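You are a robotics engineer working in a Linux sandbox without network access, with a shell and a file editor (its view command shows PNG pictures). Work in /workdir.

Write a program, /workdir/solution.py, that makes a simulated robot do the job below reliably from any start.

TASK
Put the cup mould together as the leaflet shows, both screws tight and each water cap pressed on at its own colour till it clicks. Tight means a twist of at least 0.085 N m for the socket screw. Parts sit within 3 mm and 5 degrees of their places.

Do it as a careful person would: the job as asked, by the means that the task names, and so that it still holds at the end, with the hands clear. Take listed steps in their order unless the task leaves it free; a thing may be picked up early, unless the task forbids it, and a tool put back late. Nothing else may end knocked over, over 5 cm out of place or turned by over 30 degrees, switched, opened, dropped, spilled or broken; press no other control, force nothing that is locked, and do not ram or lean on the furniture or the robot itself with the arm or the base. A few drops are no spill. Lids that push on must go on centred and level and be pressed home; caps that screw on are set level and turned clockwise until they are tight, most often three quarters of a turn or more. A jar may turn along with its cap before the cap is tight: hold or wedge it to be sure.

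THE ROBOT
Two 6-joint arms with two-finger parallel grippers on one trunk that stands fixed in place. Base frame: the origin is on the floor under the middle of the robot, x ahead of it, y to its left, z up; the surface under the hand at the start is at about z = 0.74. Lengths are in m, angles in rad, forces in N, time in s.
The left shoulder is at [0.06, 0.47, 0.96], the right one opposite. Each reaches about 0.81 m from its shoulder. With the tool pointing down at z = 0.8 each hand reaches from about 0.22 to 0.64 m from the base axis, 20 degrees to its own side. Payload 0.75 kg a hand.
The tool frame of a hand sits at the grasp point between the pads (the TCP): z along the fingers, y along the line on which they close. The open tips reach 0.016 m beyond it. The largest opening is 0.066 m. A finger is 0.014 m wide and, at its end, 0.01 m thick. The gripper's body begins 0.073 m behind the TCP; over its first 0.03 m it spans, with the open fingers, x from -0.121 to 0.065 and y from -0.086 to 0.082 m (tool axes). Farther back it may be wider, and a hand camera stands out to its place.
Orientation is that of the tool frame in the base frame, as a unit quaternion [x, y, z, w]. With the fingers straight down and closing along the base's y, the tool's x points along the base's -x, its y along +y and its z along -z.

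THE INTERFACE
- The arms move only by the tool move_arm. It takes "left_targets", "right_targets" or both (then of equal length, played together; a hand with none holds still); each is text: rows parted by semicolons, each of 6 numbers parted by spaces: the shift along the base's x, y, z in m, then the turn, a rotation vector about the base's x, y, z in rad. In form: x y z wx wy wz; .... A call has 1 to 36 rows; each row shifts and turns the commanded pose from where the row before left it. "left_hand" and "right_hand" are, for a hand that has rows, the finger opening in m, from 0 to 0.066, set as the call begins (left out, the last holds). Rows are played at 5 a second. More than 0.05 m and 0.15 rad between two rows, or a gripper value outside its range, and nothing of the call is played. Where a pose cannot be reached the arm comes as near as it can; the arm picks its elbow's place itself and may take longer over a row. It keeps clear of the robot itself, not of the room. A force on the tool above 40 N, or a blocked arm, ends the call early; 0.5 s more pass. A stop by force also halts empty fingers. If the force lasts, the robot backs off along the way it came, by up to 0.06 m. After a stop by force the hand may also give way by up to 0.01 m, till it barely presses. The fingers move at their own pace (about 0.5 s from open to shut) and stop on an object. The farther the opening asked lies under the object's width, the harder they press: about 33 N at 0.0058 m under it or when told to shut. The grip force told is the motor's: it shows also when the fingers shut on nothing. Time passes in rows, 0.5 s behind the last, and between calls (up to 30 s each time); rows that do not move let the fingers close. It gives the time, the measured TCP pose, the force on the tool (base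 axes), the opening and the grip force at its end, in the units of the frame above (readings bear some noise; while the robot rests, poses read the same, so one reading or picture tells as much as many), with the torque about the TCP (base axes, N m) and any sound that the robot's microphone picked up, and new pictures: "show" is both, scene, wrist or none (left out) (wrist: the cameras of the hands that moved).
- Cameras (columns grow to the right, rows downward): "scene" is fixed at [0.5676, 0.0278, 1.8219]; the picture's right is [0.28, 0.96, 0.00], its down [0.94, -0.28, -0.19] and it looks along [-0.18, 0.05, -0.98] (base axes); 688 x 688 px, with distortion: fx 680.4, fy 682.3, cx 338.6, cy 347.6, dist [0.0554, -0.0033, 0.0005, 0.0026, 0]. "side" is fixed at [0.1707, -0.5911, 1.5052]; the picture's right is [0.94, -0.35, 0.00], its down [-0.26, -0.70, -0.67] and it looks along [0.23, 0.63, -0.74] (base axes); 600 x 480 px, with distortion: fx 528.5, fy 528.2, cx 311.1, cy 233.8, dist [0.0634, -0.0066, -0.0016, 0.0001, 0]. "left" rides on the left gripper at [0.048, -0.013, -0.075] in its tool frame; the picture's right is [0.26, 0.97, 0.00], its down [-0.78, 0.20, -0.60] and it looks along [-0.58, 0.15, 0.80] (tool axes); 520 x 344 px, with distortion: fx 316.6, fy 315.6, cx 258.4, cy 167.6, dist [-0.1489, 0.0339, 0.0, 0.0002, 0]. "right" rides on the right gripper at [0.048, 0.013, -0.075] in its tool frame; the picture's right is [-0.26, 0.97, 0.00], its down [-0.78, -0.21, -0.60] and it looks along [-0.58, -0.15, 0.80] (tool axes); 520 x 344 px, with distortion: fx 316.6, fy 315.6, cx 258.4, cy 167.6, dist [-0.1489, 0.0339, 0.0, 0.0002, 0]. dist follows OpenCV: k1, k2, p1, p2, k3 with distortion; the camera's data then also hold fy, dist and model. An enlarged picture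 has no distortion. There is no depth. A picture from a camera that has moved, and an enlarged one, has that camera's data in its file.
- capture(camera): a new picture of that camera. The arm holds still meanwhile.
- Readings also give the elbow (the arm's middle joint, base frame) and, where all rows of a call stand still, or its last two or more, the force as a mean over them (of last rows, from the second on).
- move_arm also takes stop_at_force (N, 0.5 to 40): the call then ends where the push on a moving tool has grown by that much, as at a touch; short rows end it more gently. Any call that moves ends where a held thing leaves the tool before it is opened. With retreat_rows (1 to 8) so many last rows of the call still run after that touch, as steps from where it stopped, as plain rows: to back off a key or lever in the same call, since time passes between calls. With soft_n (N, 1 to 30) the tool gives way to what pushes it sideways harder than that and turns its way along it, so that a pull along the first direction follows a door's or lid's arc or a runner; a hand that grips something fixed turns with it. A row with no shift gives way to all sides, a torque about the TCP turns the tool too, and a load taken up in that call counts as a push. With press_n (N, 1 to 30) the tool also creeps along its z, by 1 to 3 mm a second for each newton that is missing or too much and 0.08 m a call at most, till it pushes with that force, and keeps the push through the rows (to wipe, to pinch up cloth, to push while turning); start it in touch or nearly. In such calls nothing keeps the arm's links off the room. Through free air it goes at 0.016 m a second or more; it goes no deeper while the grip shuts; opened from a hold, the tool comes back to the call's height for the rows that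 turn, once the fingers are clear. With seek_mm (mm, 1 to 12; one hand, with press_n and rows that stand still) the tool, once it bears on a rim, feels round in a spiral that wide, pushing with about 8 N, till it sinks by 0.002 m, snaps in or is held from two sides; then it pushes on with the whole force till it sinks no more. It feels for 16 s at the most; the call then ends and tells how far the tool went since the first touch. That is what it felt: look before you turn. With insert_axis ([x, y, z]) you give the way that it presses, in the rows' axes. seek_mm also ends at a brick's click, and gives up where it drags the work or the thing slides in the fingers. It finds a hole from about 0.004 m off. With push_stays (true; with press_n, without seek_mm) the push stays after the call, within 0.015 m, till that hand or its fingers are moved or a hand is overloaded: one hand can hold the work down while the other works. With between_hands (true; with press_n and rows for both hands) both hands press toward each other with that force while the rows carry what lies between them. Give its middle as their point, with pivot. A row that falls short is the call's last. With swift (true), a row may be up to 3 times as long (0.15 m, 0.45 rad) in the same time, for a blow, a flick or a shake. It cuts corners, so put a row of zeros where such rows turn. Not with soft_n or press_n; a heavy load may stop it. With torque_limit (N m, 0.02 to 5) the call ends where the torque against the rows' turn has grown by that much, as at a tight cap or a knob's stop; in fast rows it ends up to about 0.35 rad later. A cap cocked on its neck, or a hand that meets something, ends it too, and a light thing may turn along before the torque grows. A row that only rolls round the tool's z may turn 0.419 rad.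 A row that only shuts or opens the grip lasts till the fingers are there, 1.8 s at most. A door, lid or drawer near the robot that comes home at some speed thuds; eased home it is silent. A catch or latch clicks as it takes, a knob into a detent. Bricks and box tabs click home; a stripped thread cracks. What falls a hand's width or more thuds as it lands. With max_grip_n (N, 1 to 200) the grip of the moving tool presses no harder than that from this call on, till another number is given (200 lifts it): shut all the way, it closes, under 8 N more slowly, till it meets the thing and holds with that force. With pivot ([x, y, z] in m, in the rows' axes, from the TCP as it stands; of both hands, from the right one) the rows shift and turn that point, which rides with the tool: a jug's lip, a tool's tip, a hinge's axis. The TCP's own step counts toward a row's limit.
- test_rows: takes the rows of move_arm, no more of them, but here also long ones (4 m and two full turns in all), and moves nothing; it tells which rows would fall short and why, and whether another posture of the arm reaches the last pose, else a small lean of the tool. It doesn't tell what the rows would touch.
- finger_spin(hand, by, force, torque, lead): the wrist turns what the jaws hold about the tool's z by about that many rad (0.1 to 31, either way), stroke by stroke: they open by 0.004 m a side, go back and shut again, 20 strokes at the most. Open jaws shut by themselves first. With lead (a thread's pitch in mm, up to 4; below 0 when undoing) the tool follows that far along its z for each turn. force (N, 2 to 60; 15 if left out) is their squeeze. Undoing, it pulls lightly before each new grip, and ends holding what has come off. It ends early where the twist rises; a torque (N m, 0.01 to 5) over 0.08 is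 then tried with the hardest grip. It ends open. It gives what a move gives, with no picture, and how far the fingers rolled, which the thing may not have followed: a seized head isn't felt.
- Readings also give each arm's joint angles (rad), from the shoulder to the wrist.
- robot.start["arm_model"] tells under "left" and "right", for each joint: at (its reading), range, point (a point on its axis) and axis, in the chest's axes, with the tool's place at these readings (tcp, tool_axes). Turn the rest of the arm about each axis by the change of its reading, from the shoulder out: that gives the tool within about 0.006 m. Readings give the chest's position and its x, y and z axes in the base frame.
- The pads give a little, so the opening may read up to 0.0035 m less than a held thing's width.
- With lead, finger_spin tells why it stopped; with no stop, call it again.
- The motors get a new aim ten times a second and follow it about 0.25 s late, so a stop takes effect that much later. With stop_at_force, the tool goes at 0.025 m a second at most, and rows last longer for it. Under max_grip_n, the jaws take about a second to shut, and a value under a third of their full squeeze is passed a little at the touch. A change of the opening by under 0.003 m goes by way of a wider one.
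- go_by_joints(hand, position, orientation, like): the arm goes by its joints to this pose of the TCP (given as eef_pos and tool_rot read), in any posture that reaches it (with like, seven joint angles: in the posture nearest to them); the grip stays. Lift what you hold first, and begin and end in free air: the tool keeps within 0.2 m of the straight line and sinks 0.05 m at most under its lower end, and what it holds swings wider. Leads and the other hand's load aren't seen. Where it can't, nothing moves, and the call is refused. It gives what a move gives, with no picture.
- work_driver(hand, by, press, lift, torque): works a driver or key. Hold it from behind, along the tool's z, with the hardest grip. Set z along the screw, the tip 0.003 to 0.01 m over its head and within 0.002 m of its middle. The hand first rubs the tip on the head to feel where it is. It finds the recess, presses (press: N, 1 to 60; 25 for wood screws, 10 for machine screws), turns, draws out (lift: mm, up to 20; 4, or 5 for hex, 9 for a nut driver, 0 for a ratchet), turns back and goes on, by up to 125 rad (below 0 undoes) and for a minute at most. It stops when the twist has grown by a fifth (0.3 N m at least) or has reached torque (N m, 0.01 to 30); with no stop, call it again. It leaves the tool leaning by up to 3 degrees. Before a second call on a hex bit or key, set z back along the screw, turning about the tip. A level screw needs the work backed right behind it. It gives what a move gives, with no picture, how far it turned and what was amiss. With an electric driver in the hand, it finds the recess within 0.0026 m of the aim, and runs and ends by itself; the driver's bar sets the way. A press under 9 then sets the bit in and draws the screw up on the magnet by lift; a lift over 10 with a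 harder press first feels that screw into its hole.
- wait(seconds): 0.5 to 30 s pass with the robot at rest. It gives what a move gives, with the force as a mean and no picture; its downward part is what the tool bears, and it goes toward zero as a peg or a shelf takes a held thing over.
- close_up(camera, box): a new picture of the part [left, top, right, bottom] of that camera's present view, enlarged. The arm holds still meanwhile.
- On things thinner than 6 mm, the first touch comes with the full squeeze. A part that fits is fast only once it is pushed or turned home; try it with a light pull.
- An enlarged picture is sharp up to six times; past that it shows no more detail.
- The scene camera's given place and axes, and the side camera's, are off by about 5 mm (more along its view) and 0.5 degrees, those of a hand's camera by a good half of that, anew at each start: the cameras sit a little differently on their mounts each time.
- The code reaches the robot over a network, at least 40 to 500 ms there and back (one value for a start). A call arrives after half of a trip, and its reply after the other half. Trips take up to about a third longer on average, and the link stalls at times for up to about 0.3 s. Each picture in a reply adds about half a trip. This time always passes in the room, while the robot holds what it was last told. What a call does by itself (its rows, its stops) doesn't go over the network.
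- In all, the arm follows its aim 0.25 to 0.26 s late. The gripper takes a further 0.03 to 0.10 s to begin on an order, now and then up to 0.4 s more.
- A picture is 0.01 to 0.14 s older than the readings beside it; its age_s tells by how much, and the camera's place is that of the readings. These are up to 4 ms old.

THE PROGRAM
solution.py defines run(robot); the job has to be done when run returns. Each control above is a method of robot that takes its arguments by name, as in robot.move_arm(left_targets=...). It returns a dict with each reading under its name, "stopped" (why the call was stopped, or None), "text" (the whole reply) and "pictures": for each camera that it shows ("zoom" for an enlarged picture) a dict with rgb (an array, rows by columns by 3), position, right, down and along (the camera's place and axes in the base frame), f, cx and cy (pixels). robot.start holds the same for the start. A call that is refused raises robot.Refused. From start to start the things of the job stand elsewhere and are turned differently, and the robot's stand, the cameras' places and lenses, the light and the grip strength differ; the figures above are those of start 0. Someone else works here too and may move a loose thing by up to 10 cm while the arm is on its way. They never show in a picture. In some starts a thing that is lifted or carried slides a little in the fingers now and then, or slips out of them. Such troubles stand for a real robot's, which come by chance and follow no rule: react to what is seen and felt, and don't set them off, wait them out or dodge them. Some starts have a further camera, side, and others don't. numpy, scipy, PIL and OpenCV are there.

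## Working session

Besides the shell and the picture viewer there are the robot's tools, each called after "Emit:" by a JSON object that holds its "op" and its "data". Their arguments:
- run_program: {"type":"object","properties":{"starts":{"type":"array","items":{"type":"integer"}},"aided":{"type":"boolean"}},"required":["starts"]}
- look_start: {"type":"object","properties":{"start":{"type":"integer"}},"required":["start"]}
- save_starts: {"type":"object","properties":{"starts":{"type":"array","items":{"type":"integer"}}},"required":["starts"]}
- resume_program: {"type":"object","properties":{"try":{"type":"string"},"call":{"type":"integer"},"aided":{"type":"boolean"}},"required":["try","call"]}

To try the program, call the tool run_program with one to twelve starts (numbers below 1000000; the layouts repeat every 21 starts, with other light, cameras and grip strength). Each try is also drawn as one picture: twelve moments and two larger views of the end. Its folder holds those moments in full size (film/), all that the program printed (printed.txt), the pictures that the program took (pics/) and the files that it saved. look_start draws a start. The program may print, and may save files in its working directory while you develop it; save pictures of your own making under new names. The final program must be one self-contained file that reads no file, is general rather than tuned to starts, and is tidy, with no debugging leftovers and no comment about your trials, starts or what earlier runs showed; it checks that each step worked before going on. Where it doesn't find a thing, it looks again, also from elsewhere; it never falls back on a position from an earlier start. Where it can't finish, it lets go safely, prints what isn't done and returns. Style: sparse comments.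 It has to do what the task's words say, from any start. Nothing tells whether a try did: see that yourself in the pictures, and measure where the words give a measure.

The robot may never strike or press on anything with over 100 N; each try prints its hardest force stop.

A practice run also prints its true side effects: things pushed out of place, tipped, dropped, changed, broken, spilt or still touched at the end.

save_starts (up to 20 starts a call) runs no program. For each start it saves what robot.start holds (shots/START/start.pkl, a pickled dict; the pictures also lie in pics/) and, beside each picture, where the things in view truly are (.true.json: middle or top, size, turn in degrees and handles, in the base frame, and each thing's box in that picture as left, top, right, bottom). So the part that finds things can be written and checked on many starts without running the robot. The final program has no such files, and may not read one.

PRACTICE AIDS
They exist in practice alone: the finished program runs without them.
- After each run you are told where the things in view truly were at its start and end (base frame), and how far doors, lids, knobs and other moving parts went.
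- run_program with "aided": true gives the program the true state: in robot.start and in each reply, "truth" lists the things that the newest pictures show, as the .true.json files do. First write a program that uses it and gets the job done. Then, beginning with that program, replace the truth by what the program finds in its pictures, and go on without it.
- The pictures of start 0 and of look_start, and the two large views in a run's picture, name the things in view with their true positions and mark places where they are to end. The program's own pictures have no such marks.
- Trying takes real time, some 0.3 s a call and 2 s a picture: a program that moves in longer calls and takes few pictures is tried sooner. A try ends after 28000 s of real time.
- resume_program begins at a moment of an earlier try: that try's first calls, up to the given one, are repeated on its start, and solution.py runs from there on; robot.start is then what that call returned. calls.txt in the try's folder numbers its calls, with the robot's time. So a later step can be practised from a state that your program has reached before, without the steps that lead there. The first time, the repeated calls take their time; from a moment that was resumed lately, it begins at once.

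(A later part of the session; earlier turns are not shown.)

```bash
cd /workdir; cat src/find.py src/vision.py src/shapes.py
```

```text
AREA = np.array([(0.2, -0.66), (0.84, 0.68)])
X, Y = np.eye(3)[:2]


def plan_view(view, height, step):
    """Where a grid of points at this height over the table lies in the picture, and the grid's x and y."""
    x, y = (np.arange(a, b, step) for a, b in AREA.T)
    return view.project(np.stack([*np.meshgrid(x, y), np.full((len(y), len(x)), TABLE + height)], -1)), x, y


def best_places(maps, x, y, points, channels, count):
    """Slides and turns a flat pattern over the maps; channels(yaw) tells which map each of its points reads."""
    step = x[1] - x[0]
    pad = int(np.abs(points[:, :2]).max() * 1.5 / step)
    maps = np.pad(maps, ((0, 0), (pad, pad), (pad, pad)))
    best, yaw = np.zeros((2, len(y), len(x)), np.float32)
    for a in np.radians(np.arange(-90, 90, 3)):
        score = np.zeros_like(best)
        for (i, j, _), k in zip(np.round(points @ rz(a).T / step).astype(int) + pad, channels(a)):
            score += maps[k, j:j + len(y), i:i + len(x)]
        yaw[score > best] = a
        best = np.maximum(best, score)
    out = []
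    for _ in range(count):
        j, i = np.unravel_index(best.argmax(), best.shape)
        out.append(pose(rz(yaw[j, i]), (x[i], y[j], TABLE)))
        cv2.circle(best, (int(i), int(j)), int(0.025 / step), 0, -1)
    return out


def flat_search(view, solid, count):
    """Likely poses, but for half a turn, of a flat-topped body on the table."""
    uv, x, y = plan_view(view, solid.hi[2], 0.002)
    E = np.vstack(solid.curves(UP, 0.006))
    E = E[E[:, 2] > solid.hi[2] - 1e-6]
    maps = ridge_maps(view.sample(uv), 2) * view.within(uv)
    return best_places(maps, x, y, E[:, :3], lambda a: direction_bins(E[:, 3:] @ rz(a + np.pi / 2).T), count)


def table_colour(view, hiding=()):
    points = grid((X, 0.2, 0.01), (Y, 0.6, 0.01)) + (0.47, 0, TABLE)
    uv = view.project(points)
    seen = view.within(uv) & ~hidden(points, view.T[:3, 3], hiding)
    return np.median(view.sample(uv[None], view.rgb)[0, seen] if seen.any() else view.rgb.reshape(-1, 3), 0) + 1.0


def tint(view, uv):
    """How much warmer (red over blue) and redder (red over green) than the table the picture is there."""
    r, g, b = np.moveaxis((view.sample(uv, view.rgb) + 1.0) / view.white, -1, 0)
    return (r - b) / (r + b), (r - g) / (r + g)


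def find_handle(view):
    handle = SHAPES["key"][0]
    uv, x, y = plan_view(view, handle.hi[2] - 0.004, 0.002)
    warm, red = tint(view, uv)
    orange = (warm > 0.3) & (warm > 1.3 * red) & (red > 0.1) & view.within(uv)
    inside = grid((X, 0.037, 0.004), (Y, 0.005, 0.005))
    around = np.vstack([grid((X, 0.037, 0.004)) + s * 0.018 * Y for s in (1, -1)])
    maps = np.array([orange, -0.5 * orange], np.float32)
    return best_places(maps, x, y, np.vstack([inside, around]), lambda a: [0] * len(inside) + [1] * len(around), 1)[0]


def find_leaflet(view, base):
    """The sheet stands behind the mould, and is brighter than what lies around it."""
    sheet = SHAPES["leaflet"][0]
    E = np.vstack(sheet.curves(UP, 0.02))
    inward = np.cross(np.cross(*sheet.lines[:2, 1] - sheet.lines[:2, 0]), E[:, 3:])
    inward /= np.linalg.norm(inward, axis=1)[:, None]
    grey = np.log(view.rgb.mean(2, dtype=np.float32) + 10)
    shifts = grid((base[:3, 0], 0.16, 0.004), (base[:3, 1], 0.12, 0.004))
    best = (-np.inf, None)
    for a in np.radians(np.arange(-30, 31, 2)):
        T = base @ pose(rz(a), 0.27 * Y)
        inner, outer = (view.project((apply(T, E[:, :3] + k * inward) + shifts[:, None]).astype(np.float32))
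                        for k in (0.003, -0.015))
        score = (np.minimum(view.sample(inner, grey) - view.sample(outer, grey), 0.4) * view.within(outer)).sum(1)
        best = max(best, (score.max(), pose(p=shifts[score.argmax()]) @ T), key=lambda b: b[0])
    return best[1]


def clearest(views, point):
    """The view in which the point lies farthest from the border."""
    def room(view):
        uv = view.project(point)
        return min(*uv, *((view.w, view.h) - uv))
    return max(views, key=room)


def pixel_size(view, point):
    return np.linalg.norm(view.T[:3, 3] - point) / view.f[0]


def match(view, solids, T, others):
    """How well a body's edges show (0 to 1), how much of it is in sight, and its tint."""
    spacing = min(4.0, 0.003 / pixel_size(view, T[:3, 3]))
    E = outline(view, solids, T, others, spacing)
    if len(E) < 8:
        return 0.0, 0.0, (0.0, 0.0)
    sight = len(E) / len(outline(view, solids, T, (), spacing, -1e4))
    colour = [float(c.mean()) for c in tint(view, pixels_and_normals(view, E, T)[0][None])]
    return float(shift_scores(view, E, T, np.zeros((1, 3)), 2)[0]), sight, colour


def cell_search(view, solids, T, half):
    """The best place for the body within half of T on its plane, and its score."""
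    size = pixel_size(view, T[:3, 3])
    E = outline(view, solids, T, (), max(4.0, np.linalg.norm(solids[0].hi - solids[0].lo) / size / 12), -1e4)
    shifts = grid((X, half + size, 3 * size), (Y, half + size, 3 * size))
    scores = shift_scores(view, E, T, shifts, 4)
    return scores.max(), pose(p=shifts[scores.argmax()]) @ T


def slide(view, solids, T, others, reach=5, rise=1e-6):
    """The pose on its plane, give or take rise, in which the body fits the picture best."""
    turn = 1e-6 if isinstance(solids[0], Turned) and abs(T[2, 2]) > 0.9 else 0.06
    spread, middle = [0.004, 0.004, rise, 1e-6, 1e-6, turn], apply(T, (solids[0].lo + solids[0].hi) / 2)
    return align(view, [(solids, T)], others, middle, spread, (reach, 4, 3, 2, 2))[0] @ T


def pinpoint(view, bodies, others, pivot, doubt):
    """Like align, for a covariance as the prior. It searches first, and takes no depth from how large things show."""
    size, E = pixel_size(view, pivot), scene_outline(view, bodies, others, 5)
    if len(E) < 8:
        return np.eye(4), 0.0, doubt
    H = null_space([np.r_[pivot - view.T[:3, 3], 0, 0, 0]]).T
    prior = H @ doubt @ H.T + 1e-12 * np.eye(5)
    shifts = grid(*[(a, 2.5 * np.sqrt(a @ doubt[:3, :3] @ a), 2 * size) for a in view.T[:3, :2].T])
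    costs = (shifts @ np.linalg.inv(doubt[:3, :3] + np.eye(3) * (2 * size) ** 2) * shifts).sum(1)
    start = np.r_[shifts[(shift_scores(view, E, np.eye(4), shifts, 4) - 0.004 * costs).argmax()], 0, 0, 0]
    D, share, C = align(view, bodies, others, pivot, H.T @ np.linalg.cholesky(prior), (6, 4, 3, 2, 2), start)
    gain = doubt @ H.T @ np.linalg.inv(prior)
    left = doubt - gain @ (prior - H @ C @ H.T) @ gain.T + np.diag([size] * 3 + [10 * size] * 3) ** 2
    return motion(gain @ H @ small_motion(D, pivot), pivot), share, left


def socket_heading(view, screw, others):
    """The heading of a flat side of the screw's socket, but for sixths of a turn, and how well it shows."""
    D = pinpoint(view, [(SHAPES["screw"], screw)], others, screw[:3, 3], np.diag([0.0007] * 3 + [1e-6] * 3) ** 2)[0]
    poses = [pose(rz(yaw), apply(D, screw[:3, 3])) for yaw in np.radians(np.arange(0, 60, 3))]
    outlines, shifts = [outline(view, SOCKET, T, others, 1.5) for T in poses], grid((X, 2e-4, 1e-4), (Y, 2e-4, 1e-4))
    if min(map(len, outlines)) < 20:
        raise Trouble("the screw's socket is hidden")
    T = poses[np.argmax([shift_scores(view, E, T, shifts, 1).max() for E, T in zip(outlines, poses)])]
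    D, share, _ = align(view, [(SOCKET, T)], others, T[:3, 3], [3e-4] * 3 + [1e-6, 1e-6, 0.1], (4, 3, 2, 2), spacing=1.5)
    return yaw_of(D @ T), share
class View:
    """A picture with its lens; T is the camera's pose in the base frame."""

    def __init__(self, picture):
        self.rgb = picture["rgb"]
        self.h, self.w = self.rgb.shape[:2]
        self.light = cv2.GaussianBlur(self.rgb.astype(np.float32) ** 2 / 256, (0, 0), 0.6)
        self.img = np.sqrt(np.sqrt(self.light) + 0.5) * 64
        self.f = np.array([picture["f"], picture.get("fy", picture["f"])])
        self.c = np.array([picture["cx"], picture["cy"]])
        self.dist = picture.get("dist", np.zeros(5))
        axes = np.c_[picture["right"], picture["down"], picture["along"]]
        self.T = pose(Rotation.from_matrix(axes).as_matrix(), picture["position"])
        self.cache = {}
        self.white = np.ones(3)

    def pixels(self, X):
        """Pixels of points given in the camera's own frame."""
        xy = X[..., :2] / np.maximum(X[..., 2:], 1e-4)
        x, y = xy[..., :1], xy[..., 1:]
        r2 = np.minimum(x * x + y * y, 2.0)
        k1, k2, p1, p2 = self.dist[:4]
        shear = np.concatenate([2 * p1 * x * y + p2 * (r2 + 2 * x * x), p1 * (r2 + 2 * y * y) + 2 * p2 * x * y], -1)
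        return (xy * (1 + k1 * r2 + k2 * r2 * r2) + shear) * self.f + self.c

    def project(self, X):
        return self.pixels(apply(inv(self.T), X))

    def within(self, uv, margin=3):
        return ((uv > margin) & (uv < (self.w - 1 - margin, self.h - 1 - margin))).all(-1)

    def sample(self, uv, img=None):
        uv = uv.astype(np.float32)
        return cv2.remap(self.img if img is None else img, uv[..., 0], uv[..., 1], cv2.INTER_LINEAR,
                         borderMode=cv2.BORDER_REPLICATE)

    def ridges(self, slack):
        """Per edge direction, how clear an edge lies within about slack pixels."""
        if slack not in self.cache:
            self.cache[slack] = ridge_maps(self.img, slack)
        return self.cache[slack]


def ridge_maps(img, slack):
    gx, gy = cv2.Sobel(img, -1, 1, 0) / 8, cv2.Sobel(img, -1, 0, 1) / 8
    xx, xy, yy = (gx * gx).sum(2), (gx * gy).sum(2), (gy * gy).sum(2)
    disc = cv2.getStructuringElement(cv2.MORPH_ELLIPSE, (2 * (slack // 2) + 1,) * 2)
    maps = []
    for a in np.arange(8) * np.pi / 8:
        c, s = np.float32(np.cos(a)), np.float32(np.sin(a))
        across = np.maximum(xx * c * c + 2 * xy * c * s + yy * s * s, 0)
        g = np.maximum(np.sqrt(across) - 2 * np.sqrt(np.maximum(xx + yy - across, 0)) - 0.7, 0)
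        maps.append(cv2.GaussianBlur(cv2.dilate(g / (g + 4), disc), (0, 0), 0.3 + 0.4 * slack))
    return np.array(maps)


def direction_bins(n):
    return np.round(np.arctan2(n[..., 1], n[..., 0]) * 8 / np.pi).astype(int) % 8


def hidden(X, eye, bodies):
    """Which of the points X the bodies, (solids, pose) pairs, hide from the eye."""
    out = np.zeros(len(X), bool)
    D = eye - X
    for solids, T in bodies:
        back = inv(T)
        for s in solids:
            C = apply(T, (s.lo + s.hi) / 2) - X
            t = np.clip((C * D).sum(1) / (D * D).sum(1), 0, 1)
            near = ~out & (((C - t[:, None] * D) ** 2).sum(1) < ((s.hi - s.lo) ** 2).sum() / 4)
            if near.any():
                out[near] = s.hides(apply(back, X[near]), apply(back, eye))
    return out


def outline(view, solids, T, others=(), spacing=4.0, margin=3):
    """Points and directions, in the body's own frame, of the edges that the camera sees."""
    eye = view.T[:3, 3]
    own = apply(inv(T), eye)
    E = np.vstack([c for s in solids
                   for c in s.curves(own, spacing * np.linalg.norm(own - (s.lo + s.hi) / 2) / view.f[0])])
    X = apply(T, E[:, :3])
    seen = view.within(view.project(X), margin) & (apply(inv(view.T), X)[:, 2] > 0.01)
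    seen[seen] = ~hidden(X[seen], eye, [(solids, T), *others])
    return E[seen]


def pixels_and_normals(view, E, T):
    C = inv(view.T) @ T
    uv = view.pixels(apply(C, E[:, :3]))
    d = view.pixels(apply(C, E[:, :3] + 1e-4 * E[:, 3:])) - uv
    d /= np.linalg.norm(d, axis=1)[:, None] + 1e-12
    return uv, np.c_[-d[:, 1], d[:, 0]]


def nearest_edges(view, uv, n, reach):
    """Signed distance to the likeliest edge from each point, and how clear that edge is (0 to 1)."""
    s = np.arange(-2 * reach - 2, 2 * reach + 3) / 2
    line = uv[:, None] + s[None, :, None] * n[:, None]
    t = 1.5 * np.c_[n[:, 1], -n[:, 0]][:, None]
    left, middle, right = (view.sample(line + k * t, view.light) for k in (-1, 0, 1))
    mean = (left + middle + right) / 3
    across = np.linalg.norm(mean[:, 2:] - mean[:, :-2], axis=2)
    g = np.maximum(across - np.linalg.norm(right - left, axis=2)[:, 1:-1] / 3, 0)
    s, peak = s[2:-2], g[:, 1:-1]
    contrast = peak * 16 / (mean[:, 2:-2].mean(2) + 1) ** 0.75
    clear = contrast / (contrast + 8)
    merit = np.where((peak >= g[:, :-2]) & (peak > g[:, 2:]) & (contrast > 2), clear, 0)
    merit = merit * np.exp(-(s / (0.8 * reach)) ** 2)
    i, k = np.arange(len(uv)), merit.argmax(1)
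    a, b, c = g[i, k], g[i, k + 1], g[i, k + 2]
    fine = np.clip(0.5 * (a - c) / np.minimum(a - 2 * b + c, -1e-6), -0.5, 0.5)
    return s[k] + fine / 2, np.where(merit[i, k] > 0, clear[i, k], 0)


def shift_scores(view, E, T, shifts, slack):
    """How well the outline lies on edges for each of the shifts (base axes)."""
    bins = direction_bins(pixels_and_normals(view, E, T)[1])
    X, maps = apply(inv(view.T) @ T, E[:, :3]), view.ridges(slack)
    scores = []
    for part in np.array_split(shifts @ view.T[:3, :3], 1 + len(shifts) * len(E) // 300000):
        uv = view.pixels((X + part[:, None]).astype(np.float32))
        u, v = np.clip(uv + 0.5, 0, (view.w - 1, view.h - 1)).astype(int).transpose(2, 0, 1)
        scores.append((maps[bins, v, u] * view.within(uv, 0)).mean(1))
    return np.concatenate(scores)


def grid(*axes):
    """All combinations of offsets; each axis is (direction, half range, step)."""
    values = [np.arange(-int(half / step), int(half / step) + 1) * step for _, half, step in axes]
    return np.stack(np.meshgrid(*values), -1).reshape(-1, len(axes)) @ np.array([a[0] for a in axes])


def motion(x, pivot):
    R = rot(x[3:])
    return pose(R, pivot + x[:3] - R @ pivot)


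def small_motion(D, point):
    return np.r_[apply(D, point) - point, rotvec(D[:3, :3])]


def scene_outline(view, bodies, fixed, spacing):
    """The seen edges of all bodies, in the base frame."""
    out = [np.zeros((0, 6))]
    for i, (solids, T) in enumerate(bodies):
        E = outline(view, solids, T, [*bodies[:i], *bodies[i + 1:], *fixed], spacing)
        out.append(np.c_[apply(T, E[:, :3]), E[:, 3:] @ T[:3, :3].T])
    return np.vstack(out)


def align(view, bodies, fixed, pivot, spread, reaches=(6, 4, 3, 2, 2), start=np.zeros(6), spacing=3.0):
    """Moves the bodies as one till their edges lie on the picture's.

    spread is the prior: six deviations (shift, turn about the pivot), or a matrix whose columns are
    the likely errors. Gives the motion, the share of edges found, and the motion's covariance."""
    B = np.diag(spread) if np.ndim(spread) == 1 else spread
    u = np.linalg.lstsq(B, start, rcond=None)[0]
    share, H, E = 0.0, np.eye(B.shape[1]), None
    for k, reach in enumerate(reaches):
        D = motion(B @ u, pivot)
        if E is None or k == len(reaches) - 2:
            E = scene_outline(view, [(s, D @ T) for s, T in bodies], fixed, spacing)
            E = np.c_[apply(inv(D), E[:, :3]), E[:, 3:] @ D[:3, :3]]
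        if len(E) < 8:
            break
        uv, n = pixels_and_normals(view, E, D)
        d, w = nearest_edges(view, uv, n, reach)
        X, eps = apply(D, E[:, :3]), 1e-5
        slope = np.stack([((view.project(X + e * eps) - uv) * n).sum(1) / eps for e in np.eye(3)], 1)
        J = np.c_[slope, np.cross(X - apply(D, pivot), slope)] @ B
        step = np.zeros_like(u)
        for _ in range(5):
            weight = w / (1 + ((d - J @ step) / (0.1 + reach / 4)) ** 2)
            H = (J.T * weight) @ J + np.eye(len(u))
            step = np.linalg.solve(H, J.T @ (weight * d) - u)
        u = u + step
        share = np.mean((w > 0.25) & (np.abs(d - J @ step) < 0.9))
    return motion(B @ u, pivot), share, B @ np.linalg.inv(H) @ B.T




MM = 0.001
TABLE = 0.74


def circle(r, z, step, centre=(0, 0)):
    a = np.linspace(0, 2 * np.pi, max(12, int(2 * np.pi * r / step)), endpoint=False)
    c, s = np.cos(a), np.sin(a)
    return np.c_[centre[0] + r * c, centre[1] + r * s, z + 0 * a, -s, c, 0 * a]


def segment(a, b, step):
    a, b = np.asarray(a, float), np.asarray(b, float)
    length = np.linalg.norm(b - a)
    n = max(1, int(length / step))
    t = (np.arange(n) + 0.5)[:, None] / n
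    return np.c_[a + t * (b - a), np.tile((b - a) / length, (n, 1))]


class Turned:
    """A body of revolution: its profile as (radius, height) in mm, and circles drawn on it."""

    def __init__(self, profile, marks=(), at=(0, 0, 0)):
        self.profile = np.array(profile, float) * MM
        self.marks = np.array(marks, float).reshape(-1, 2) * MM
        self.at = np.array(at, float) * MM
        r, z = self.profile[:, 0].max(), self.profile[:, 1]
        self.lo, self.hi = self.at + [-r, -r, z.min()], self.at + [r, r, z.max()]
        a, b = self.profile[:-1], self.profile[1:]
        rims = np.vstack([np.linspace(p, q, 1 + int(abs(q[1] - p[1]) / 0.004), endpoint=False) for p, q in zip(a, b)])
        self.skin = np.vstack([circle(r, z, 0.006)[:, :3] for r, z in rims]) + self.at
        d = (b - a) / np.linalg.norm(b - a, axis=1)[:, None]
        inward = 0.12 * MM * np.c_[-d[:, 1], d[:, 0]]
        self.walls = a + inward + 0.12 * MM * d, b + inward - 0.12 * MM * d

    def curves(self, eye, step):
        eye = eye - self.at
        rims = np.vstack([self.profile[:-1], self.marks])
        out = [circle(r, z, step) for r, z in rims if r > 0]
        rho, phi = np.hypot(eye[0], eye[1]), np.arctan2(eye[1], eye[0])
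        for (r0, z0), (r1, z1) in zip(self.profile[:-1], self.profile[1:]):
            if z1 - z0 < 2.5 * MM:
                continue
            c = (r0 + (r1 - r0) * (eye[2] - z0) / (z1 - z0)) / (rho + 1e-9)
            for a in (phi + np.arccos(c), phi - np.arccos(c)) if abs(c) < 1 else ():
                u = np.array([np.cos(a), np.sin(a), 0])
                out.append(segment(r0 * u + z0 * UP, r1 * u + z1 * UP, step))
        return [c + np.r_[self.at, 0, 0, 0] for c in out]

    def rests(self):
        """The poses in which it can come to rest on the plane z = 0, other than on its foot; each is about its middle."""
        r, z = self.profile.T
        weights = np.diff(z) * (r[1:] ** 2 + r[:-1] ** 2)
        centre = np.array([0, weights @ (z[1:] + z[:-1]) / 2 / weights.sum()])
        hull, out = ConvexHull(np.r_[self.profile, self.profile * (-1, 1)]), []
        for ends, (nx, nz, offset) in zip(hull.points[hull.simplices], hull.equations):
            if nx > -1e-6 and nz > -0.9 and ((ends - centre) @ (nz, -nx)).prod() < 0:
                R = ry(np.arctan2(nx, -nz))
                out.append(pose(R, (-R[0, 2] * centre[1], 0, -offset)))
        return out

    def gap(self, P):
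        """About how far the points lie outside it, hollows and undercuts counted as filled."""
        P = P - self.at
        r, z = np.hypot(P[:, 0], P[:, 1]), P[:, 2]
        steps = self.profile[self.profile[:, 0] > 0]
        return np.maximum(np.maximum(r - steps[:, :1], z - steps[:, 1:]).min(0), steps[0, 1] - z)

    def hides(self, P, eye):
        P, D = P - self.at, eye - P
        a, b = self.walls
        dz = np.where(np.abs(D[:, 2:]) < 1e-9, 1e-9, D[:, 2:])
        t0, t1 = (a[:, 1] - P[:, 2:]) / dz, (b[:, 1] - a[:, 1]) / dz
        x0, y0 = P[:, :1] + t0 * D[:, :1], P[:, 1:2] + t0 * D[:, 1:2]
        x1, y1, dr = t1 * D[:, :1], t1 * D[:, 1:2], b[:, 0] - a[:, 0]
        A = x1 * x1 + y1 * y1 - dr * dr + 1e-18
        B = x0 * x1 + y0 * y1 - a[:, 0] * dr
        disc = B * B - A * (x0 * x0 + y0 * y0 - a[:, 0] ** 2)
        hit = np.zeros(len(P), bool)
        for sign in (1, -1):
            s = (-B + sign * np.sqrt(np.abs(disc))) / A
            t = t0 + s * t1
            hit |= ((disc > 0) & (s >= 0) & (s <= 1) & (t > 0) & (t < 1)).any(1)
        return hit


class Hull:
    """A convex body given by its corners in mm, with the edges that show and upright holes (x, y, diameter)."""

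    def __init__(self, corners, lines=(), holes=(), marks=(), rounded=False):
        corners = np.array(corners, float) * MM
        self.planes = np.unique(ConvexHull(corners).equations.round(9), axis=0)
        self.lo, self.hi = corners.min(0), corners.max(0)
        self.skin = np.vstack([segment(a, b, 0.006)[:, :3] for a, b in combinations(corners[:8], 2)])
        self.lines = np.array(lines, float).reshape(-1, 2, 3) * MM
        self.holes = np.array(holes, float).reshape(-1, 3) * MM
        self.marks = np.array(marks, float).reshape(-1, 3) * MM
        self.rounded = rounded

    def curves(self, eye, step):
        lines = self.lines
        if self.rounded:
            faces = np.abs(lines.mean(1) @ self.planes[:, :3].T + self.planes[:, 3]) < 1e-7
            front = self.planes @ np.r_[eye, 1] > 0
            lines = lines[(faces & front).any(1) & (faces & ~front).any(1)]
        out = [segment(a, b, step) for a, b in lines]
        return out + [circle(d / 2, self.hi[2], step, (x, y)) for x, y, d in np.vstack([self.holes, self.marks])]

    def gap(self, P):
        return (self.planes[:, :3] @ P.T + self.planes[:, 3:]).max(0)

    def hides(self, P, eye):
        D = eye - P
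        depth, rate = P @ self.planes[:, :3].T + self.planes[:, 3] + 0.15 * MM, D @ self.planes[:, :3].T
        t = -depth / np.where(np.abs(rate) < 1e-12, 1e-12, rate)
        t0 = np.maximum(np.where(rate < 0, t, 0).max(1), 0)
        t1 = np.minimum(np.where(rate >= 0, t, 1).min(1), 1)
        hit = t0 < t1
        A, B = (P + t0[:, None] * D)[:, :2], (P + t1[:, None] * D)[:, :2]
        for x, y, d in self.holes:
            hit &= np.maximum(np.hypot(*(A - (x, y)).T), np.hypot(*(B - (x, y)).T)) > d / 2 + 0.15 * MM
        return hit


def frame(length, width, z, at=(0, 0)):
    return [(at[0] + sx * length / 2, at[1] + sy * width / 2, z) for sx, sy in ((1, 1), (-1, 1), (-1, -1), (1, -1))]


def sides(corners):
    return [(corners[i - 1], corners[i]) for i in range(4)]


def slab(length, width, z0, z1, holes=(), marks=(), at=(0, 0), foot=True):
    top, bottom = frame(length, width, z1, at), frame(length, width, z0, at)
    return Hull(top + bottom, sides(top) + (sides(bottom) + list(zip(top, bottom)) if foot else []), holes, marks)


def bevelled(length, width, z0, z1, bevel, marks=()):
    """A slab with rounded edges, which show only where they bound it."""
    rims = [frame(length - 2 * b, width - 2 * b, z)
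            for b, z in ((bevel, z0), (0, z0 + bevel), (0, z1 - bevel), (bevel, z1))]
    return Hull(sum(rims, []), sum(map(sides, rims), []), (), marks, rounded=True)


def smooth(corners):
    edges = {tuple(sorted(e)) for face in ConvexHull(corners).simplices for e in combinations(face, 2)}
    return Hull(corners, np.array(corners)[sorted(edges)], rounded=True)


def pebble(size, z, r):
    """A box with all its edges rounded; z is the height of its middle."""
    ways = [np.array(d) / np.linalg.norm(d) for d in product((1, 0), repeat=3) if any(d)]
    return smooth([(np.array(size) / 2 - r + r * d) * s + z * UP for d in ways for s in product((1, -1), repeat=3)])


def hexagon(width, z, points=6):
    """Points round a hexagon that has a flat side toward x."""
    a = np.linspace(0, 2 * np.pi, points + 1)
    r = width / 2 / np.cos(a % (np.pi / 3) - np.pi / 6)
    return np.c_[-r * np.sin(a), r * np.cos(a), z + 0 * a]


def socket(width, floor, top, mouth):
    """The edges in a countersunk hexagon socket."""
    foot, rim = hexagon(width, floor), hexagon(width, top - mouth / 2, 24)
    rim[:, 2] += np.hypot(*rim[:, :2].T)
    lines = [*zip(rim, rim[1:]), *zip(foot, foot[1:]), *zip(foot[1:], rim[4::4])]
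    return Hull(frame(20, 20, top) + frame(20, 20, top - 0.4), lines, [(0, 0, mouth)])


def pair(x, y, d):
    return [(x, y, d), (-x, -y, d)]


def solid(*profile):
    return [(0, profile[0][1]), *profile, (0, profile[-1][1])]
```

```bash
cd /workdir; cat dev/L; ls runs | tail -20; dev/L 020_start2 | grep -n "TROUBLE\|NOTE\|^\S* *\S* *\S* *\S* screw" | head -60
```

```text
#!/bin/bash
f=runs/$1/log.txt; [ -f $f ] || f=runs/$1/printed.txt
grep -v "TEXT [a-z]* joints allow a turn about the tool's z of: [^|]*$" $f | sed "s/[a-z]* joints allow a turn about the tool's z of: [^|]*//; s/  */ /g"
015_start6
016_start2
016_start6
017_start0
017_start2
017_start6
018_start0
018_start13
018_start2
018_start5
018_start6
019_start0
019_start10
019_start5
020_start0
020_start10
020_start13
020_start2
020_start5
020_start6
116:[84 p31 225s 249r] NOTE slow fit core 6
491:[466 p122 971s 728r] screw right 0.0 [(np.float64(0.0), np.float64(0.52), 0.024, 0.055, 0.025, 0.0), (np.float64(1.5), np.float64(2.36), 0.024, 0.055, 0.025, 0.0)] [ 0.4488 -0.235 0.74 ] [ 0.4344 -0.1223 0.81 ] True
602:[621 p162 1249s 952r] NOTE pecks screw runner 8
611:[628 p163 1269s 982r] TROUBLE the screw does not go home
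612:[630 p163 1274s 987r] screw left 41.0 [(np.float64(13.4), np.float64(-1.96), 0.024, 0.055, 0.027, 0.0), (np.float64(1.5), np.float64(0.52), 0.024, 0.055, 0.025, 0.0)] [ 0.4346 -0.1222 0.8068] [ 0.4344 -0.1223 0.81 ] True
765:[789 p203 1586s 1255r] NOTE pecks screw runner 8
772:[796 p204 1604s 1277r] screw right 8.0 [(np.float64(0.1), np.float64(0.13), 0.024, 0.055, 0.055, 0.0), (np.float64(1.5), np.float64(2.49), 0.024, 0.055, 0.025, 0.0)] [ 0.506 -0.2785 0.74 ] [ 0.4003 -0.0083 0.81 ] True
879:[911 p232 1813s 1426r] NOTE pecks screw runner 5
885:[918 p233 1831s 1436r] TROUBLE the screw is not in its place
896:[924 p235 1857s 1484r] screw left 50.0 [(np.float64(1.5), np.float64(0.0), 0.024, 0.055, 0.025, 0.0), (np.float64(8.5), np.float64(0.0), 0.024, 0.055, 0.025, 0.0)] [0.4983 0.6037 0.7429] [ 0.4003 -0.0083 0.81 ] True
899:[928 p236 1885s 1493r] TROUBLE the screw is not where it was
906:[937 p239 1919s 1522r] screw left 41.0 [(np.float64(1.5), np.float64(0.0), 0.024, 0.055, 0.025, 0.0), (np.float64(8.1), np.float64(0.13), 0.024, 0.055, 0.025, 0.0)] [0.54 0.6118 0.7429] [ 0.4003 -0.0083 0.81 ] True
909:[939 p240 1933s 1527r] TROUBLE the screw is not where it was
916:[947 p243 1968s 1555r] screw left 46.0 [(np.float64(1.5), np.float64(0.0), 0.024, 0.055, 0.025, 0.0), (np.float64(8.3), np.float64(0.0), 0.024, 0.055, 0.025, 0.0)] [0.5773 0.6069 0.7429] [ 0.4003 -0.0083 0.81 ] True
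919:[949 p244 1980s 1560r] TROUBLE the screw is not where it was
926:[957 p247 2012s 1588r] screw left 54.0 [(np.float64(2.1), np.float64(0.0), 0.024, 0.055, 0.025, 0.0), (np.float64(8.6), np.float64(-0.65), 0.024, 0.055, 0.025, 0.0)] [0.681 0.5848 0.7429] [ 0.4003 -0.0083 0.81 ] True
929:[959 p248 2024s 1592r] TROUBLE the screw is not where it was
934:[965 p250 2044s 1608r] screw left -96.0 [(np.float64(0.5), np.float64(3.14), 0.024, 0.055, 0.025, 0.0), (np.float64(2.0), np.float64(3.14), 0.024, 0.055, 0.025, 0.0)] [0.5214 0.6406 0.7429] [0.3653 0.2 0.7429] False
937:[967 p251 2055s 1612r] TROUBLE the screw is not where it was
944:[975 p254 2085s 1639r] screw left 41.0 [(np.float64(4.5), np.float64(0.0), 0.024, 0.055, 0.025, 0.0), (np.float64(11.1), np.float64(0.13), 0.024, 0.055, 0.025, 0.0)] [0.5444 0.626 0.7429] [ 0.4003 -0.0083 0.81 ] True
947:[977 p255 2098s 1643r] TROUBLE the screw is not where it was
952:[983 p257 2120s 1663r] screw left 84.0 [(np.float64(0.5), np.float64(0.0), 0.024, 0.055, 0.025, 0.0), (np.float64(0.5), np.float64(0.0), 0.024, 0.055, 0.025, 0.0)] [0.5624 0.6827 0.7429] [0.3653 0.2 0.7429] False
955:[985 p258 2132s 1667r] TROUBLE the screw is not where it was
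962:[993 p261 2161s 1693r] screw left 46.0 [(np.float64(4.6), np.float64(0.0), 0.024, 0.055, 0.025, 0.0), (np.float64(11.3), np.float64(0.0), 0.024, 0.055, 0.025, 0.0)] [0.5813 0.6369 0.7429] [ 0.4003 -0.0083 0.81 ] True
965:[995 p262 2174s 1698r] TROUBLE the screw is not where it was
966:[995 p262 2174s 1698r] NOTE gave up: the screw is not where it was
967:[998 p262 2187s 1702r] NOTE end
```

```bash
cd /workdir; dev/L 020_start2 | sed -n 491,612p | grep -v "locate\|target\|  load\| load " | cut -c1-170; echo; dev/L 020_start2 | sed -n 860,896p | grep -v "target\| load " | cut -c1-170
```

```text
[466 p122 971s 728r] screw right 0.0 [(np.float64(0.0), np.float64(0.52), 0.024, 0.055, 0.025, 0.0), (np.float64(1.5), np.float64(2.36), 0.024, 0.055, 0.025, 0.0)] [ 0.44
[471 p123 992s 736r] seen screw 0.68 [-0.2 -0.2 -0. ]
[473 p124 995s 738r] seen screw 0.6 [ 0.6 0.3 -0. ]
[481 p124 1007s 742r] at grasp 7 [ 0.8 -0.2 0.1 -6. 9.7 2.3]
[482 p124 1008s 743r] gripped 0.0087 24.7 [ 1. -0.3 0.1 -6.2 8.5 2.9]
[483 p124 1013s 745r] lifted 0.0087 [0.2, 0.4, -4.3]
[484 p125 1013s 746r] wide 0.53 0.62 [ 0.4 0.2 0.2 64.3 -111.9 0.2]
[484 p125 1013s 746r] in hand 0.62 [ 3.15 -0.04 0.35] [-0.01 -7.39 0. ]
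[486 p126 1017s 749r] in hand 0.57 [ 3.2 -0.05 0.25] [-0. -7.14 0. ]
[486 p126 1017s 749r] top 0.95 [0.1 0.11]
[487 p126 1019s 752r] posts 67 [array([0.05, 0.28, 0.11]), array([-0.22, 0. , 0.13])]
[490 p128 1028s 759r] barred [-0.5 0.53 0.93 -1.4 0.9 ] [-1.39 0.58 0.92 1.28 0.7 ] 1.0 0.56 -0.014 0.012
[490 p128 1028s 759r] barred [-0.5 0.53 0.93 -1.4 0.9 ] [-1.39 0.58 0.92 1.28 0.7 ] 1.0 0.4 -0.014 0.012
[494 p130 1039s 767r] hovering [-3.86 0.02 6.81 -1.1 2.97 0.06]
[502 p130 1051s 774r] ready [ 0.65 -0.43 3.71 0.4 -0.13 -0.28] [ 0.03 -0.51]
[503 p130 1053s 775r] dipped [ 0.27 -1.12 0.7 0.23 -0.06 -0.24] [0.6, 0.6, 2.5]
[505 p132 1053s 777r] barred [-1.38 0.58 0.92 1.28 0.7 ] [-0.5 0.52 0.92 -1.4 0.9 ] 1.0 0.56 -0.013 0.012
[505 p132 1053s 777r] barred [-1.38 0.58 0.92 1.28 0.7 ] [-0.5 0.52 0.92 -1.4 0.9 ] 1.0 0.39 -0.013 0.012
[509 p134 1064s 785r] pecked [ 0.33 0.24 -0.97 0.5 0.81 -0.24]
[519 p134 1078s 792r] ready [-0.19 -0.12 2.62 0.7 0.87 0.12] [-0.57 -0.68]
[520 p134 1080s 793r] dipped [-0.78 -0.07 -0.28 0.68 0.82 -0.18] [1.3, 1.9, 1.9]
[522 p136 1080s 795r] barred [-0.51 0.52 0.93 -1.4 0.9 ] [-1.39 0.58 0.92 1.28 0.7 ] 1.0 0.56 -0.014 0.012
[522 p136 1080s 795r] barred [-0.51 0.52 0.93 -1.4 0.9 ] [-1.39 0.58 0.92 1.28 0.7 ] 1.0 0.4 -0.014 0.012
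[526 p138 1091s 803r] pecked [-0.05 -0.94 1.67 0.78 1.37 -0.18]
[534 p138 1104s 810r] ready [ 2.31 0.53 4.5 1.16 1.02 -0.22] [0.37 1.2 ]
[535 p138 1105s 810r] dipped [ 1.3 0.56 -1.2 1.19 1.48 -0.12] [-0.4, -0.5, 1.5]
[537 p140 1105s 812r] barred [-1.39 0.58 0.93 1.28 0.7 ] [-0.5 0.52 0.92 -1.4 0.9 ] 1.0 0.56 -0.014 0.012
[537 p140 1105s 812r] barred [-1.39 0.58 0.93 1.28 0.7 ] [-0.5 0.52 0.92 -1.4 0.9 ] 1.0 0.39 -0.014 0.012
[541 p142 1116s 820r] pecked [ 2.36 -0.07 0.88 1.13 1.23 -0.12]
[550 p142 1131s 828r] ready [ 2.17 -0.31 3.17 -0.07 1.21 0.03] [1.14 0.75]
[551 p142 1132s 829r] dipped [ 1.22 -0.96 -0.38 -0.22 1.62 0.07] [-1.5, -2.3, 2.7]
[553 p144 1132s 832r] barred [-0.51 0.52 0.92 -1.4 0.9 ] [-1.39 0.58 0.92 1.28 0.7 ] 1.0 0.56 -0.014 0.012
[553 p144 1132s 833r] barred [-0.51 0.52 0.92 -1.4 0.9 ] [-1.39 0.58 0.92 1.28 0.7 ] 1.0 0.4 -0.014 0.012
[557 p146 1144s 849r] pecked [ 0.59 -0.78 -0.51 1.03 3.51 0.05]
[566 p146 1158s 857r] ready [ 1.53 -1.35 3.41 0.73 -0.46 0.21] [ 1.37 -0.49]
[567 p146 1160s 859r] dipped [ 1.68 -1.36 -0.07 0.72 -0.51 0.21] [0.3, 1.9, 5.5]
[569 p148 1160s 861r] barred [-1.38 0.58 0.92 1.27 0.7 ] [-0.5 0.52 0.92 -1.4 0.9 ] 1.0 0.56 -0.014 0.012
[569 p148 1160s 861r] barred [-1.38 0.58 0.92 1.27 0.7 ] [-0.5 0.52 0.92 -1.4 0.9 ] 1.0 0.39 -0.014 0.012
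[573 p150 1171s 878r] pecked [ 2.25 -1.92 0.28 -0.38 -1.7 0.2 ]
[582 p150 1184s 885r] ready [ 1.31 -0.97 3.68 -0.16 -1.59 -0.17] [ 0.9 -0.42]
[583 p150 1185s 887r] dipped [-1.1 -0.86 -0.1 -0.13 -0.84 -0.16] [-5.9, -5.6, 3.4]
[585 p152 1185s 889r] barred [-0.51 0.52 0.93 -1.39 0.91] [-1.39 0.58 0.92 1.28 0.7 ] 1.0 0.56 -0.014 0.012
[585 p152 1185s 889r] barred [-0.51 0.52 0.93 -1.39 0.91] [-1.39 0.58 0.92 1.28 0.7 ] 1.0 0.39 -0.014 0.012
[589 p154 1196s 903r] pecked [-0.95 -0.53 -0.45 0.04 -0.36 -0.16]
[598 p154 1210s 910r] ready [-0.92 0.82 2.12 0.36 -0.48 -0.5 ] [-1.64 -0.45]
[599 p154 1211s 911r] dipped [-1.24 0.84 -0.13 0.37 -0.25 -0.5 ] [-2.2, -2.0, 3.8]
[601 p156 1211s 914r] barred [-1.38 0.58 0.93 1.27 0.7 ] [-0.5 0.52 0.92 -1.4 0.9 ] 1.0 0.56 -0.014 0.012
[601 p156 1211s 914r] barred [-1.38 0.58 0.93 1.27 0.7 ] [-0.5 0.52 0.92 -1.4 0.9 ] 1.0 0.4 -0.014 0.012
[605 p158 1222s 932r] pecked [-0.88 0.27 -0.24 -0.38 -0.73 -0.5 ]
[614 p158 1236s 940r] ready [ 1.88 -0.01 3.84 -0.2 -1.54 -0.47] [0.58 0.63]
[615 p158 1238s 941r] dipped [ 0.11 -0.81 -2.76 -0.38 -0.78 -0.5 ] [-2.7, -2.3, 1.3]
[617 p160 1238s 943r] barred [-0.51 0.52 0.92 -1.4 0.9 ] [-1.39 0.58 0.92 1.28 0.7 ] 1.0 0.56 -0.014 0.012
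[617 p160 1238s 943r] barred [-0.51 0.52 0.92 -1.4 0.9 ] [-1.39 0.58 0.92 1.28 0.7 ] 1.0 0.39 -0.014 0.012
[621 p162 1249s 952r] pecked [-0.59 -0.07 -3.39 0.57 0.48 -0.5 ]
[621 p162 1249s 952r] NOTE pecks screw runner 8
[622 p162 1252s 955r] TRUTH [0.427, -0.128, 0.822] [0.81, 0.834] -59.0
[622 p162 1252s 955r] down [-1.59 0.67 -2.03 0.13 0.39 0.1 ] [2.5, 3.0, 7.6]
[622 p162 1252s 955r] barred [-1.38 0.58 0.93 1.28 0.7 ] [0.92 0.26 0.98 0. 0. ] 1.0 0.97 -0.014 0.012
[622 p162 1252s 955r] barred [-1.38 0.58 0.93 1.28 0.7 ] [0.92 0.26 0.98 0. 0. ] 1.0 1.06 0.002 0.012
[625 p162 1266s 979r] TRUTH [0.427, -0.128, 0.822] [0.81, 0.834] -58.0
[628 p163 1269s 982r] top 0.93 [0.12 0.15]
[628 p163 1269s 982r] placed screw False 0.73 [ 0.1 0. -3.2 0.3 1.1 0. ]
[628 p163 1269s 982r] TROUBLE the screw does not go home
[630 p163 1274s 987r] screw left 41.0 [(np.float64(13.4), np.float64(-1.96), 0.024, 0.055, 0.027, 0.0), (np.float64(1.5), np.float64(0.52), 0.024, 0.055, 0.025, 0.0)] [ 0

[892 p228 1784s 1405r] pecked [-2.19 0.91 -8.26 0.29 2.47 0.15]
[893 p228 1786s 1406r] TEXT right hand out of reach, approached as far as the arm can: row 1 (row 1: the arm would meet the other arm; short by 0.025 m and 0.035 rad)
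[897 p228 1792s 1410r] TEXT right hand out of reach, approached as far as the arm can: row 1 (row 1: the arm would meet the other arm; short by 0.006 m and 0.017 rad)
[903 p228 1800s 1415r] ready [-0.33 0.1 -2.93 0.45 1.54 -0.18] [0.13 0.36]
[904 p228 1801s 1416r] dipped [-0.19 0.1 -2.36 0.46 1.48 -0.18] [4.8, 7.0, -2.7]
[905 p228 1802s 1416r] TEXT left hand out of reach, approached as far as the arm can: row 1 (row 1: the arm would meet the other arm; short by 0.01 m and 0.035 rad)
[906 p229 1802s 1417r] locate 409 0.88 [ 0.4 -0.3 1.7 0.1 3.2 0.6] 2.7
[907 p230 1802s 1418r] barred [-1.41 0.55 0.93 1.66 0.63] [-0.79 0.33 0.92 -0.47 0.7 ] 1.0 0.3 -0.014 0.012
[907 p230 1802s 1418r] barred [-1.41 0.55 0.93 1.66 0.63] [-0.79 0.33 0.92 -0.47 0.7 ] 1.0 0.39 -0.014 0.012
[907 p230 1802s 1418r] barred [-1.41 0.55 0.93 1.66 0.63] [-0.79 0.33 0.92 -0.47 0.7 ] 1.0 0.39 -0.014 0.012
[907 p230 1802s 1418r] barred [-1.41 0.55 0.93 1.66 0.63] [-0.79 0.33 0.92 -0.47 0.7 ] 1.0 0.28 -0.0 0.012
[907 p230 1802s 1418r] barred [-1.41 0.55 0.93 1.66 0.63] [-0.79 0.33 0.92 -0.47 0.7 ] 1.0 0.39 0.004 0.012
[910 p231 1813s 1425r] locate 672 0.87 [ 1.1 0.6 1.6 -0.2 5.4 2.3] 3.2
[911 p232 1813s 1426r] pecked [-0.19 0.1 -2.36 0.46 1.48 -0.18]
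[911 p232 1813s 1426r] NOTE pecks screw runner 5
[912 p232 1816s 1427r] down [ 7.87 -2.5 7.08 0.07 -1.22 -0.14] [6.5, 7.7, -1.8]
[913 p232 1818s 1428r] down [ 8.63 -2.86 5.26 -0. -1.8 -0.26] [7.8, 8.2, -1.9]
[918 p233 1831s 1436r] locate 243 0.89 [ 1.6 -1.7 0.3 7.6 4.6 6.4] 3.6
[918 p233 1831s 1436r] top 0.84 [0.01 0.78]
[918 p233 1831s 1436r] placed screw False 0.25 [ -0.2 -0.2 -11.3 1.3 -2. -0. ]
[918 p233 1831s 1436r] TROUBLE the screw is not in its place
[922 p234 1838s 1439r] locate 497 0.86 [ 0.5 -0.2 1.1 -1.5 1.5 0.9] 3.6
[922 p234 1838s 1439r] still there collar 0.78 1.0 [-1.1 0.8]
[922 p234 1838s 1439r] still there bush 0.6 1.0 [-0.4 0.1]
[922 p234 1838s 1439r] looking for ['screw']
[922 p234 1838s 1457r] missing ['screw']
[924 p235 1857s 1464r] locate 639 0.84 [ 0.4 -0.6 1.5 3.2 4.3 0.2] 3.6
[924 p235 1857s 1464r] still there red cap 0.67 1.0 [ 0.4 -0.2]
[924 p235 1857s 1464r] still there blue cap 0.0 0.0 [0. 0.]
[924 p235 1857s 1464r] looking for ['screw']
[924 p235 1857s 1484r] missing []
[924 p235 1857s 1484r] screw left 50.0 [(np.float64(1.5), np.float64(0.0), 0.024, 0.055, 0.025, 0.0), (np.float64(8.5), np.float64(0.0), 0.024, 0.055, 0.025, 0.0)] [0.498
```

```bash
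cd /workdir; for s in 0 6 10; do echo == $s; dev/L 020_start$s | grep "TROUBLE\|NOTE pecks\|placed screw\|other arm" | cut -c1-150; done; cat dev/sn.py dev/dl.py | head -70
```

```text
== 0
[211 p60 481s 403r] TROUBLE the pillar is not where it was
[816 p221 1634s 1815r] TROUBLE the screw does not go into its hole
[969 p261 1936s 2150r] NOTE pecks screw runner 7
[976 p262 1958s 2176r] placed screw False 0.64 [ 0. -0.1 -0.1 0.5 -0.4 -0. ]
[1056 p286 2109s 2327r] NOTE pecks screw runner 4
[1062 p287 2125s 2346r] placed screw False 0.56 [ 0.7 -0. -2.3 7.1 -0.3 -1.1]
[1062 p287 2125s 2346r] TROUBLE the screw does not go home
[1100 p299 2201s 2399r] NOTE pecks screw runner 1
[1107 p300 2222s 2425r] placed screw False 0.59 [ 0.6 -0.1 -2.2 11.5 -5.7 -0. ]
[1107 p300 2222s 2425r] TROUBLE the screw does not go home
[1159 p316 2322s 2515r] NOTE pecks screw runner 2
[1166 p317 2338s 2539r] placed screw False 0.62 [ 0.2 0.1 -0.4 -0.9 1.1 0. ]
[1471 p369 3011s 3207r] NOTE pecks key screw 4
[1475 p369 3021s 3219r] TROUBLE the right arm was stopped: stopped in row 9 (right hand): the held thing left the tool; the commanded pose is now the 
[1495 p379 3068s 3249r] TROUBLE the key is not where it was
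[1516 p388 3106s 3276r] TROUBLE the fingers missed the key
[1528 p396 3131s 3295r] TROUBLE the key is not where it was
[1540 p404 3155s 3313r] TROUBLE the key is not where it was
[1552 p412 3179s 3328r] TROUBLE the key is not where it was
[1564 p420 3203s 3344r] TROUBLE the key is not where it was
== 6
[282 p78 621s 489r] TROUBLE the left arm was stopped: stopped in row 9 (left hand): the held thing left the tool; the commanded pose is now the measur
[513 p137 1083s 844r] NOTE pecks screw runner 2
[519 p138 1098s 866r] placed screw False 0.59 [ 0.3 -1.2 -3.6 -8.5 2.7 2.5]
[519 p138 1098s 866r] TROUBLE the screw does not go home
[565 p150 1199s 945r] NOTE pecks screw runner 1
[572 p151 1221s 981r] placed screw False 0.54 [ 0. -0.2 -0. 1.9 1.4 -0. ]
[650 p171 1364s 1086r] NOTE pecks screw runner 3
[656 p172 1374s 1095r] placed screw False 0.62 [-0. -0.5 -0.2 4.4 -0.1 0. ]
[894 p202 1899s 1509r] TROUBLE the left arm was stopped: stopped in row 6 (left hand): the held thing left the tool; the commanded pose is now the mea
[979 p226 2071s 1627r] NOTE pecks key screw 2
[983 p226 2082s 1640r] TROUBLE the left arm was stopped: stopped in row 7 (left hand): the held thing left the tool; the commanded pose is now the mea
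[1005 p239 2124s 1670r] TROUBLE the key is not where it was
[1021 p250 2150s 1694r] TROUBLE the key is not where it was
[1037 p261 2176s 1717r] TROUBLE the key is not where it was
[1053 p272 2204s 1739r] TROUBLE the key is not where it was
[1069 p283 2232s 1761r] TROUBLE the key is not where it was
[1085 p294 2260s 1784r] TROUBLE the key is not where it was
[1101 p305 2288s 1804r] TROUBLE the key is not where it was
== 10
[484 p135 1003s 774r] NOTE pecks screw runner 1
[492 p136 1020s 802r] placed screw False 0.74 [ 0.4 0.8 -0.8 -8.7 -5.2 -5.3]
[569 p160 1152s 903r] NOTE pecks screw runner 4
[577 p161 1173s 931r] placed screw False 0.68 [ 0. -0.5 -1.4 -10.6 1.8 -1. ]
[803 p199 1681s 1436r] NOTE pecks key screw 1
[807 p199 1691s 1449r] TROUBLE the right arm was stopped: stopped in row 8 (right hand): the arm was blocked; the commanded pose is now the measured o
[810 p199 1695s 1456r] TROUBLE the right arm was stopped: stopped in row 5 (right hand): the held thing left the tool; the commanded pose is now the m
[834 p212 1750s 1496r] TROUBLE the key is not where it was
[849 p223 1772s 1516r] TROUBLE the key is not where it was
[864 p234 1795s 1534r] TROUBLE the key is not where it was
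[879 p245 1818s 1551r] TROUBLE the key is not where it was
[894 p256 1840s 1569r] TROUBLE the key is not where it was
[909 p267 1861s 1588r] TROUBLE the key is not where it was
[924 p278 1881s 1606r] TROUBLE the key is not where it was
[939 p289 1902s 1625r] TROUBLE the key is not where it was
exec(open('dev/dl.py').read())
def picfiles(run): return sorted((f for f in glob.glob(f'runs/{run}/pics/*.png') if '/000_' not in f),key=lambda f:int(f.split('/')[-1].split('_')[0]))
def pic(run,p):
    f=picfiles(run)[p-1]; j=json.load(open(f[:-3]+'json')) if os.path.exists(f[:-3]+'json') else None
    return cv2.imread(f)[...,::-1].copy(),j
import os
def snaps(run): return {s['p']:s for s in pickle.load(open(f'runs/{run}/log.pkl','rb'))[1]}
def snapview(run,p,S=None):
    s=(S or snaps(run))[p]; rgb,j=pic(run,p)
    v=View(dict(j,rgb=rgb)); v.T=s['tool']@s['mount']; v.q=s['q']; return v,s
def snapworld(s):
    w=World(None); w.things=[]
    for k,T,pl in s['things']:
        t=Thing(k,T.copy()); t.placed=pl; w.things.append(t)
    w.corrections=s['corrections']; return w
def sceneview(run,p,corr,white=None):
    rgb,j=pic(run,p); v=View(dict(j,rgb=rgb)); v.T=corr@v.T; v.white=table_colour(v) if white is None else white; return v
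exec(open('dev/geo.py').read())
def unflat(x):
    if isinstance(x,dict) and 'jpg' in x: x=dict(x,rgb=cv2.imdecode(x['jpg'],1))
    if isinstance(x,dict) and 'rgb' in x:
        T=x['T']; v=View(dict(rgb=x['rgb'],f=x['f'][0],fy=x['f'][1],cx=x['c'][0],cy=x['c'][1],dist=x['dist'],right=T[:3,0],down=T[:3,1],along=T[:3,2],position=T[:3,3])); return v
    return x
def data(run): return [[unflat(x) for x in d] for d in pickle.load(open(f'runs/{run}/data.pkl','rb'))]
def show(ims,cols,path='my/z.png'):
    H,W=max(i.shape[0] for i in ims),max(i.shape[1] for i in ims)
    ims=[np.pad(i,((0,H-i.shape[0]),(0,W-i.shape[1]),(0,0))) for i in ims]
    while len(ims)%cols: ims.append(ims[0]*0)
    cv2.imwrite(path,np.vstack([np.hstack(ims[i:i+cols]) for i in range(0,len(ims),cols)])[...,::-1])
```

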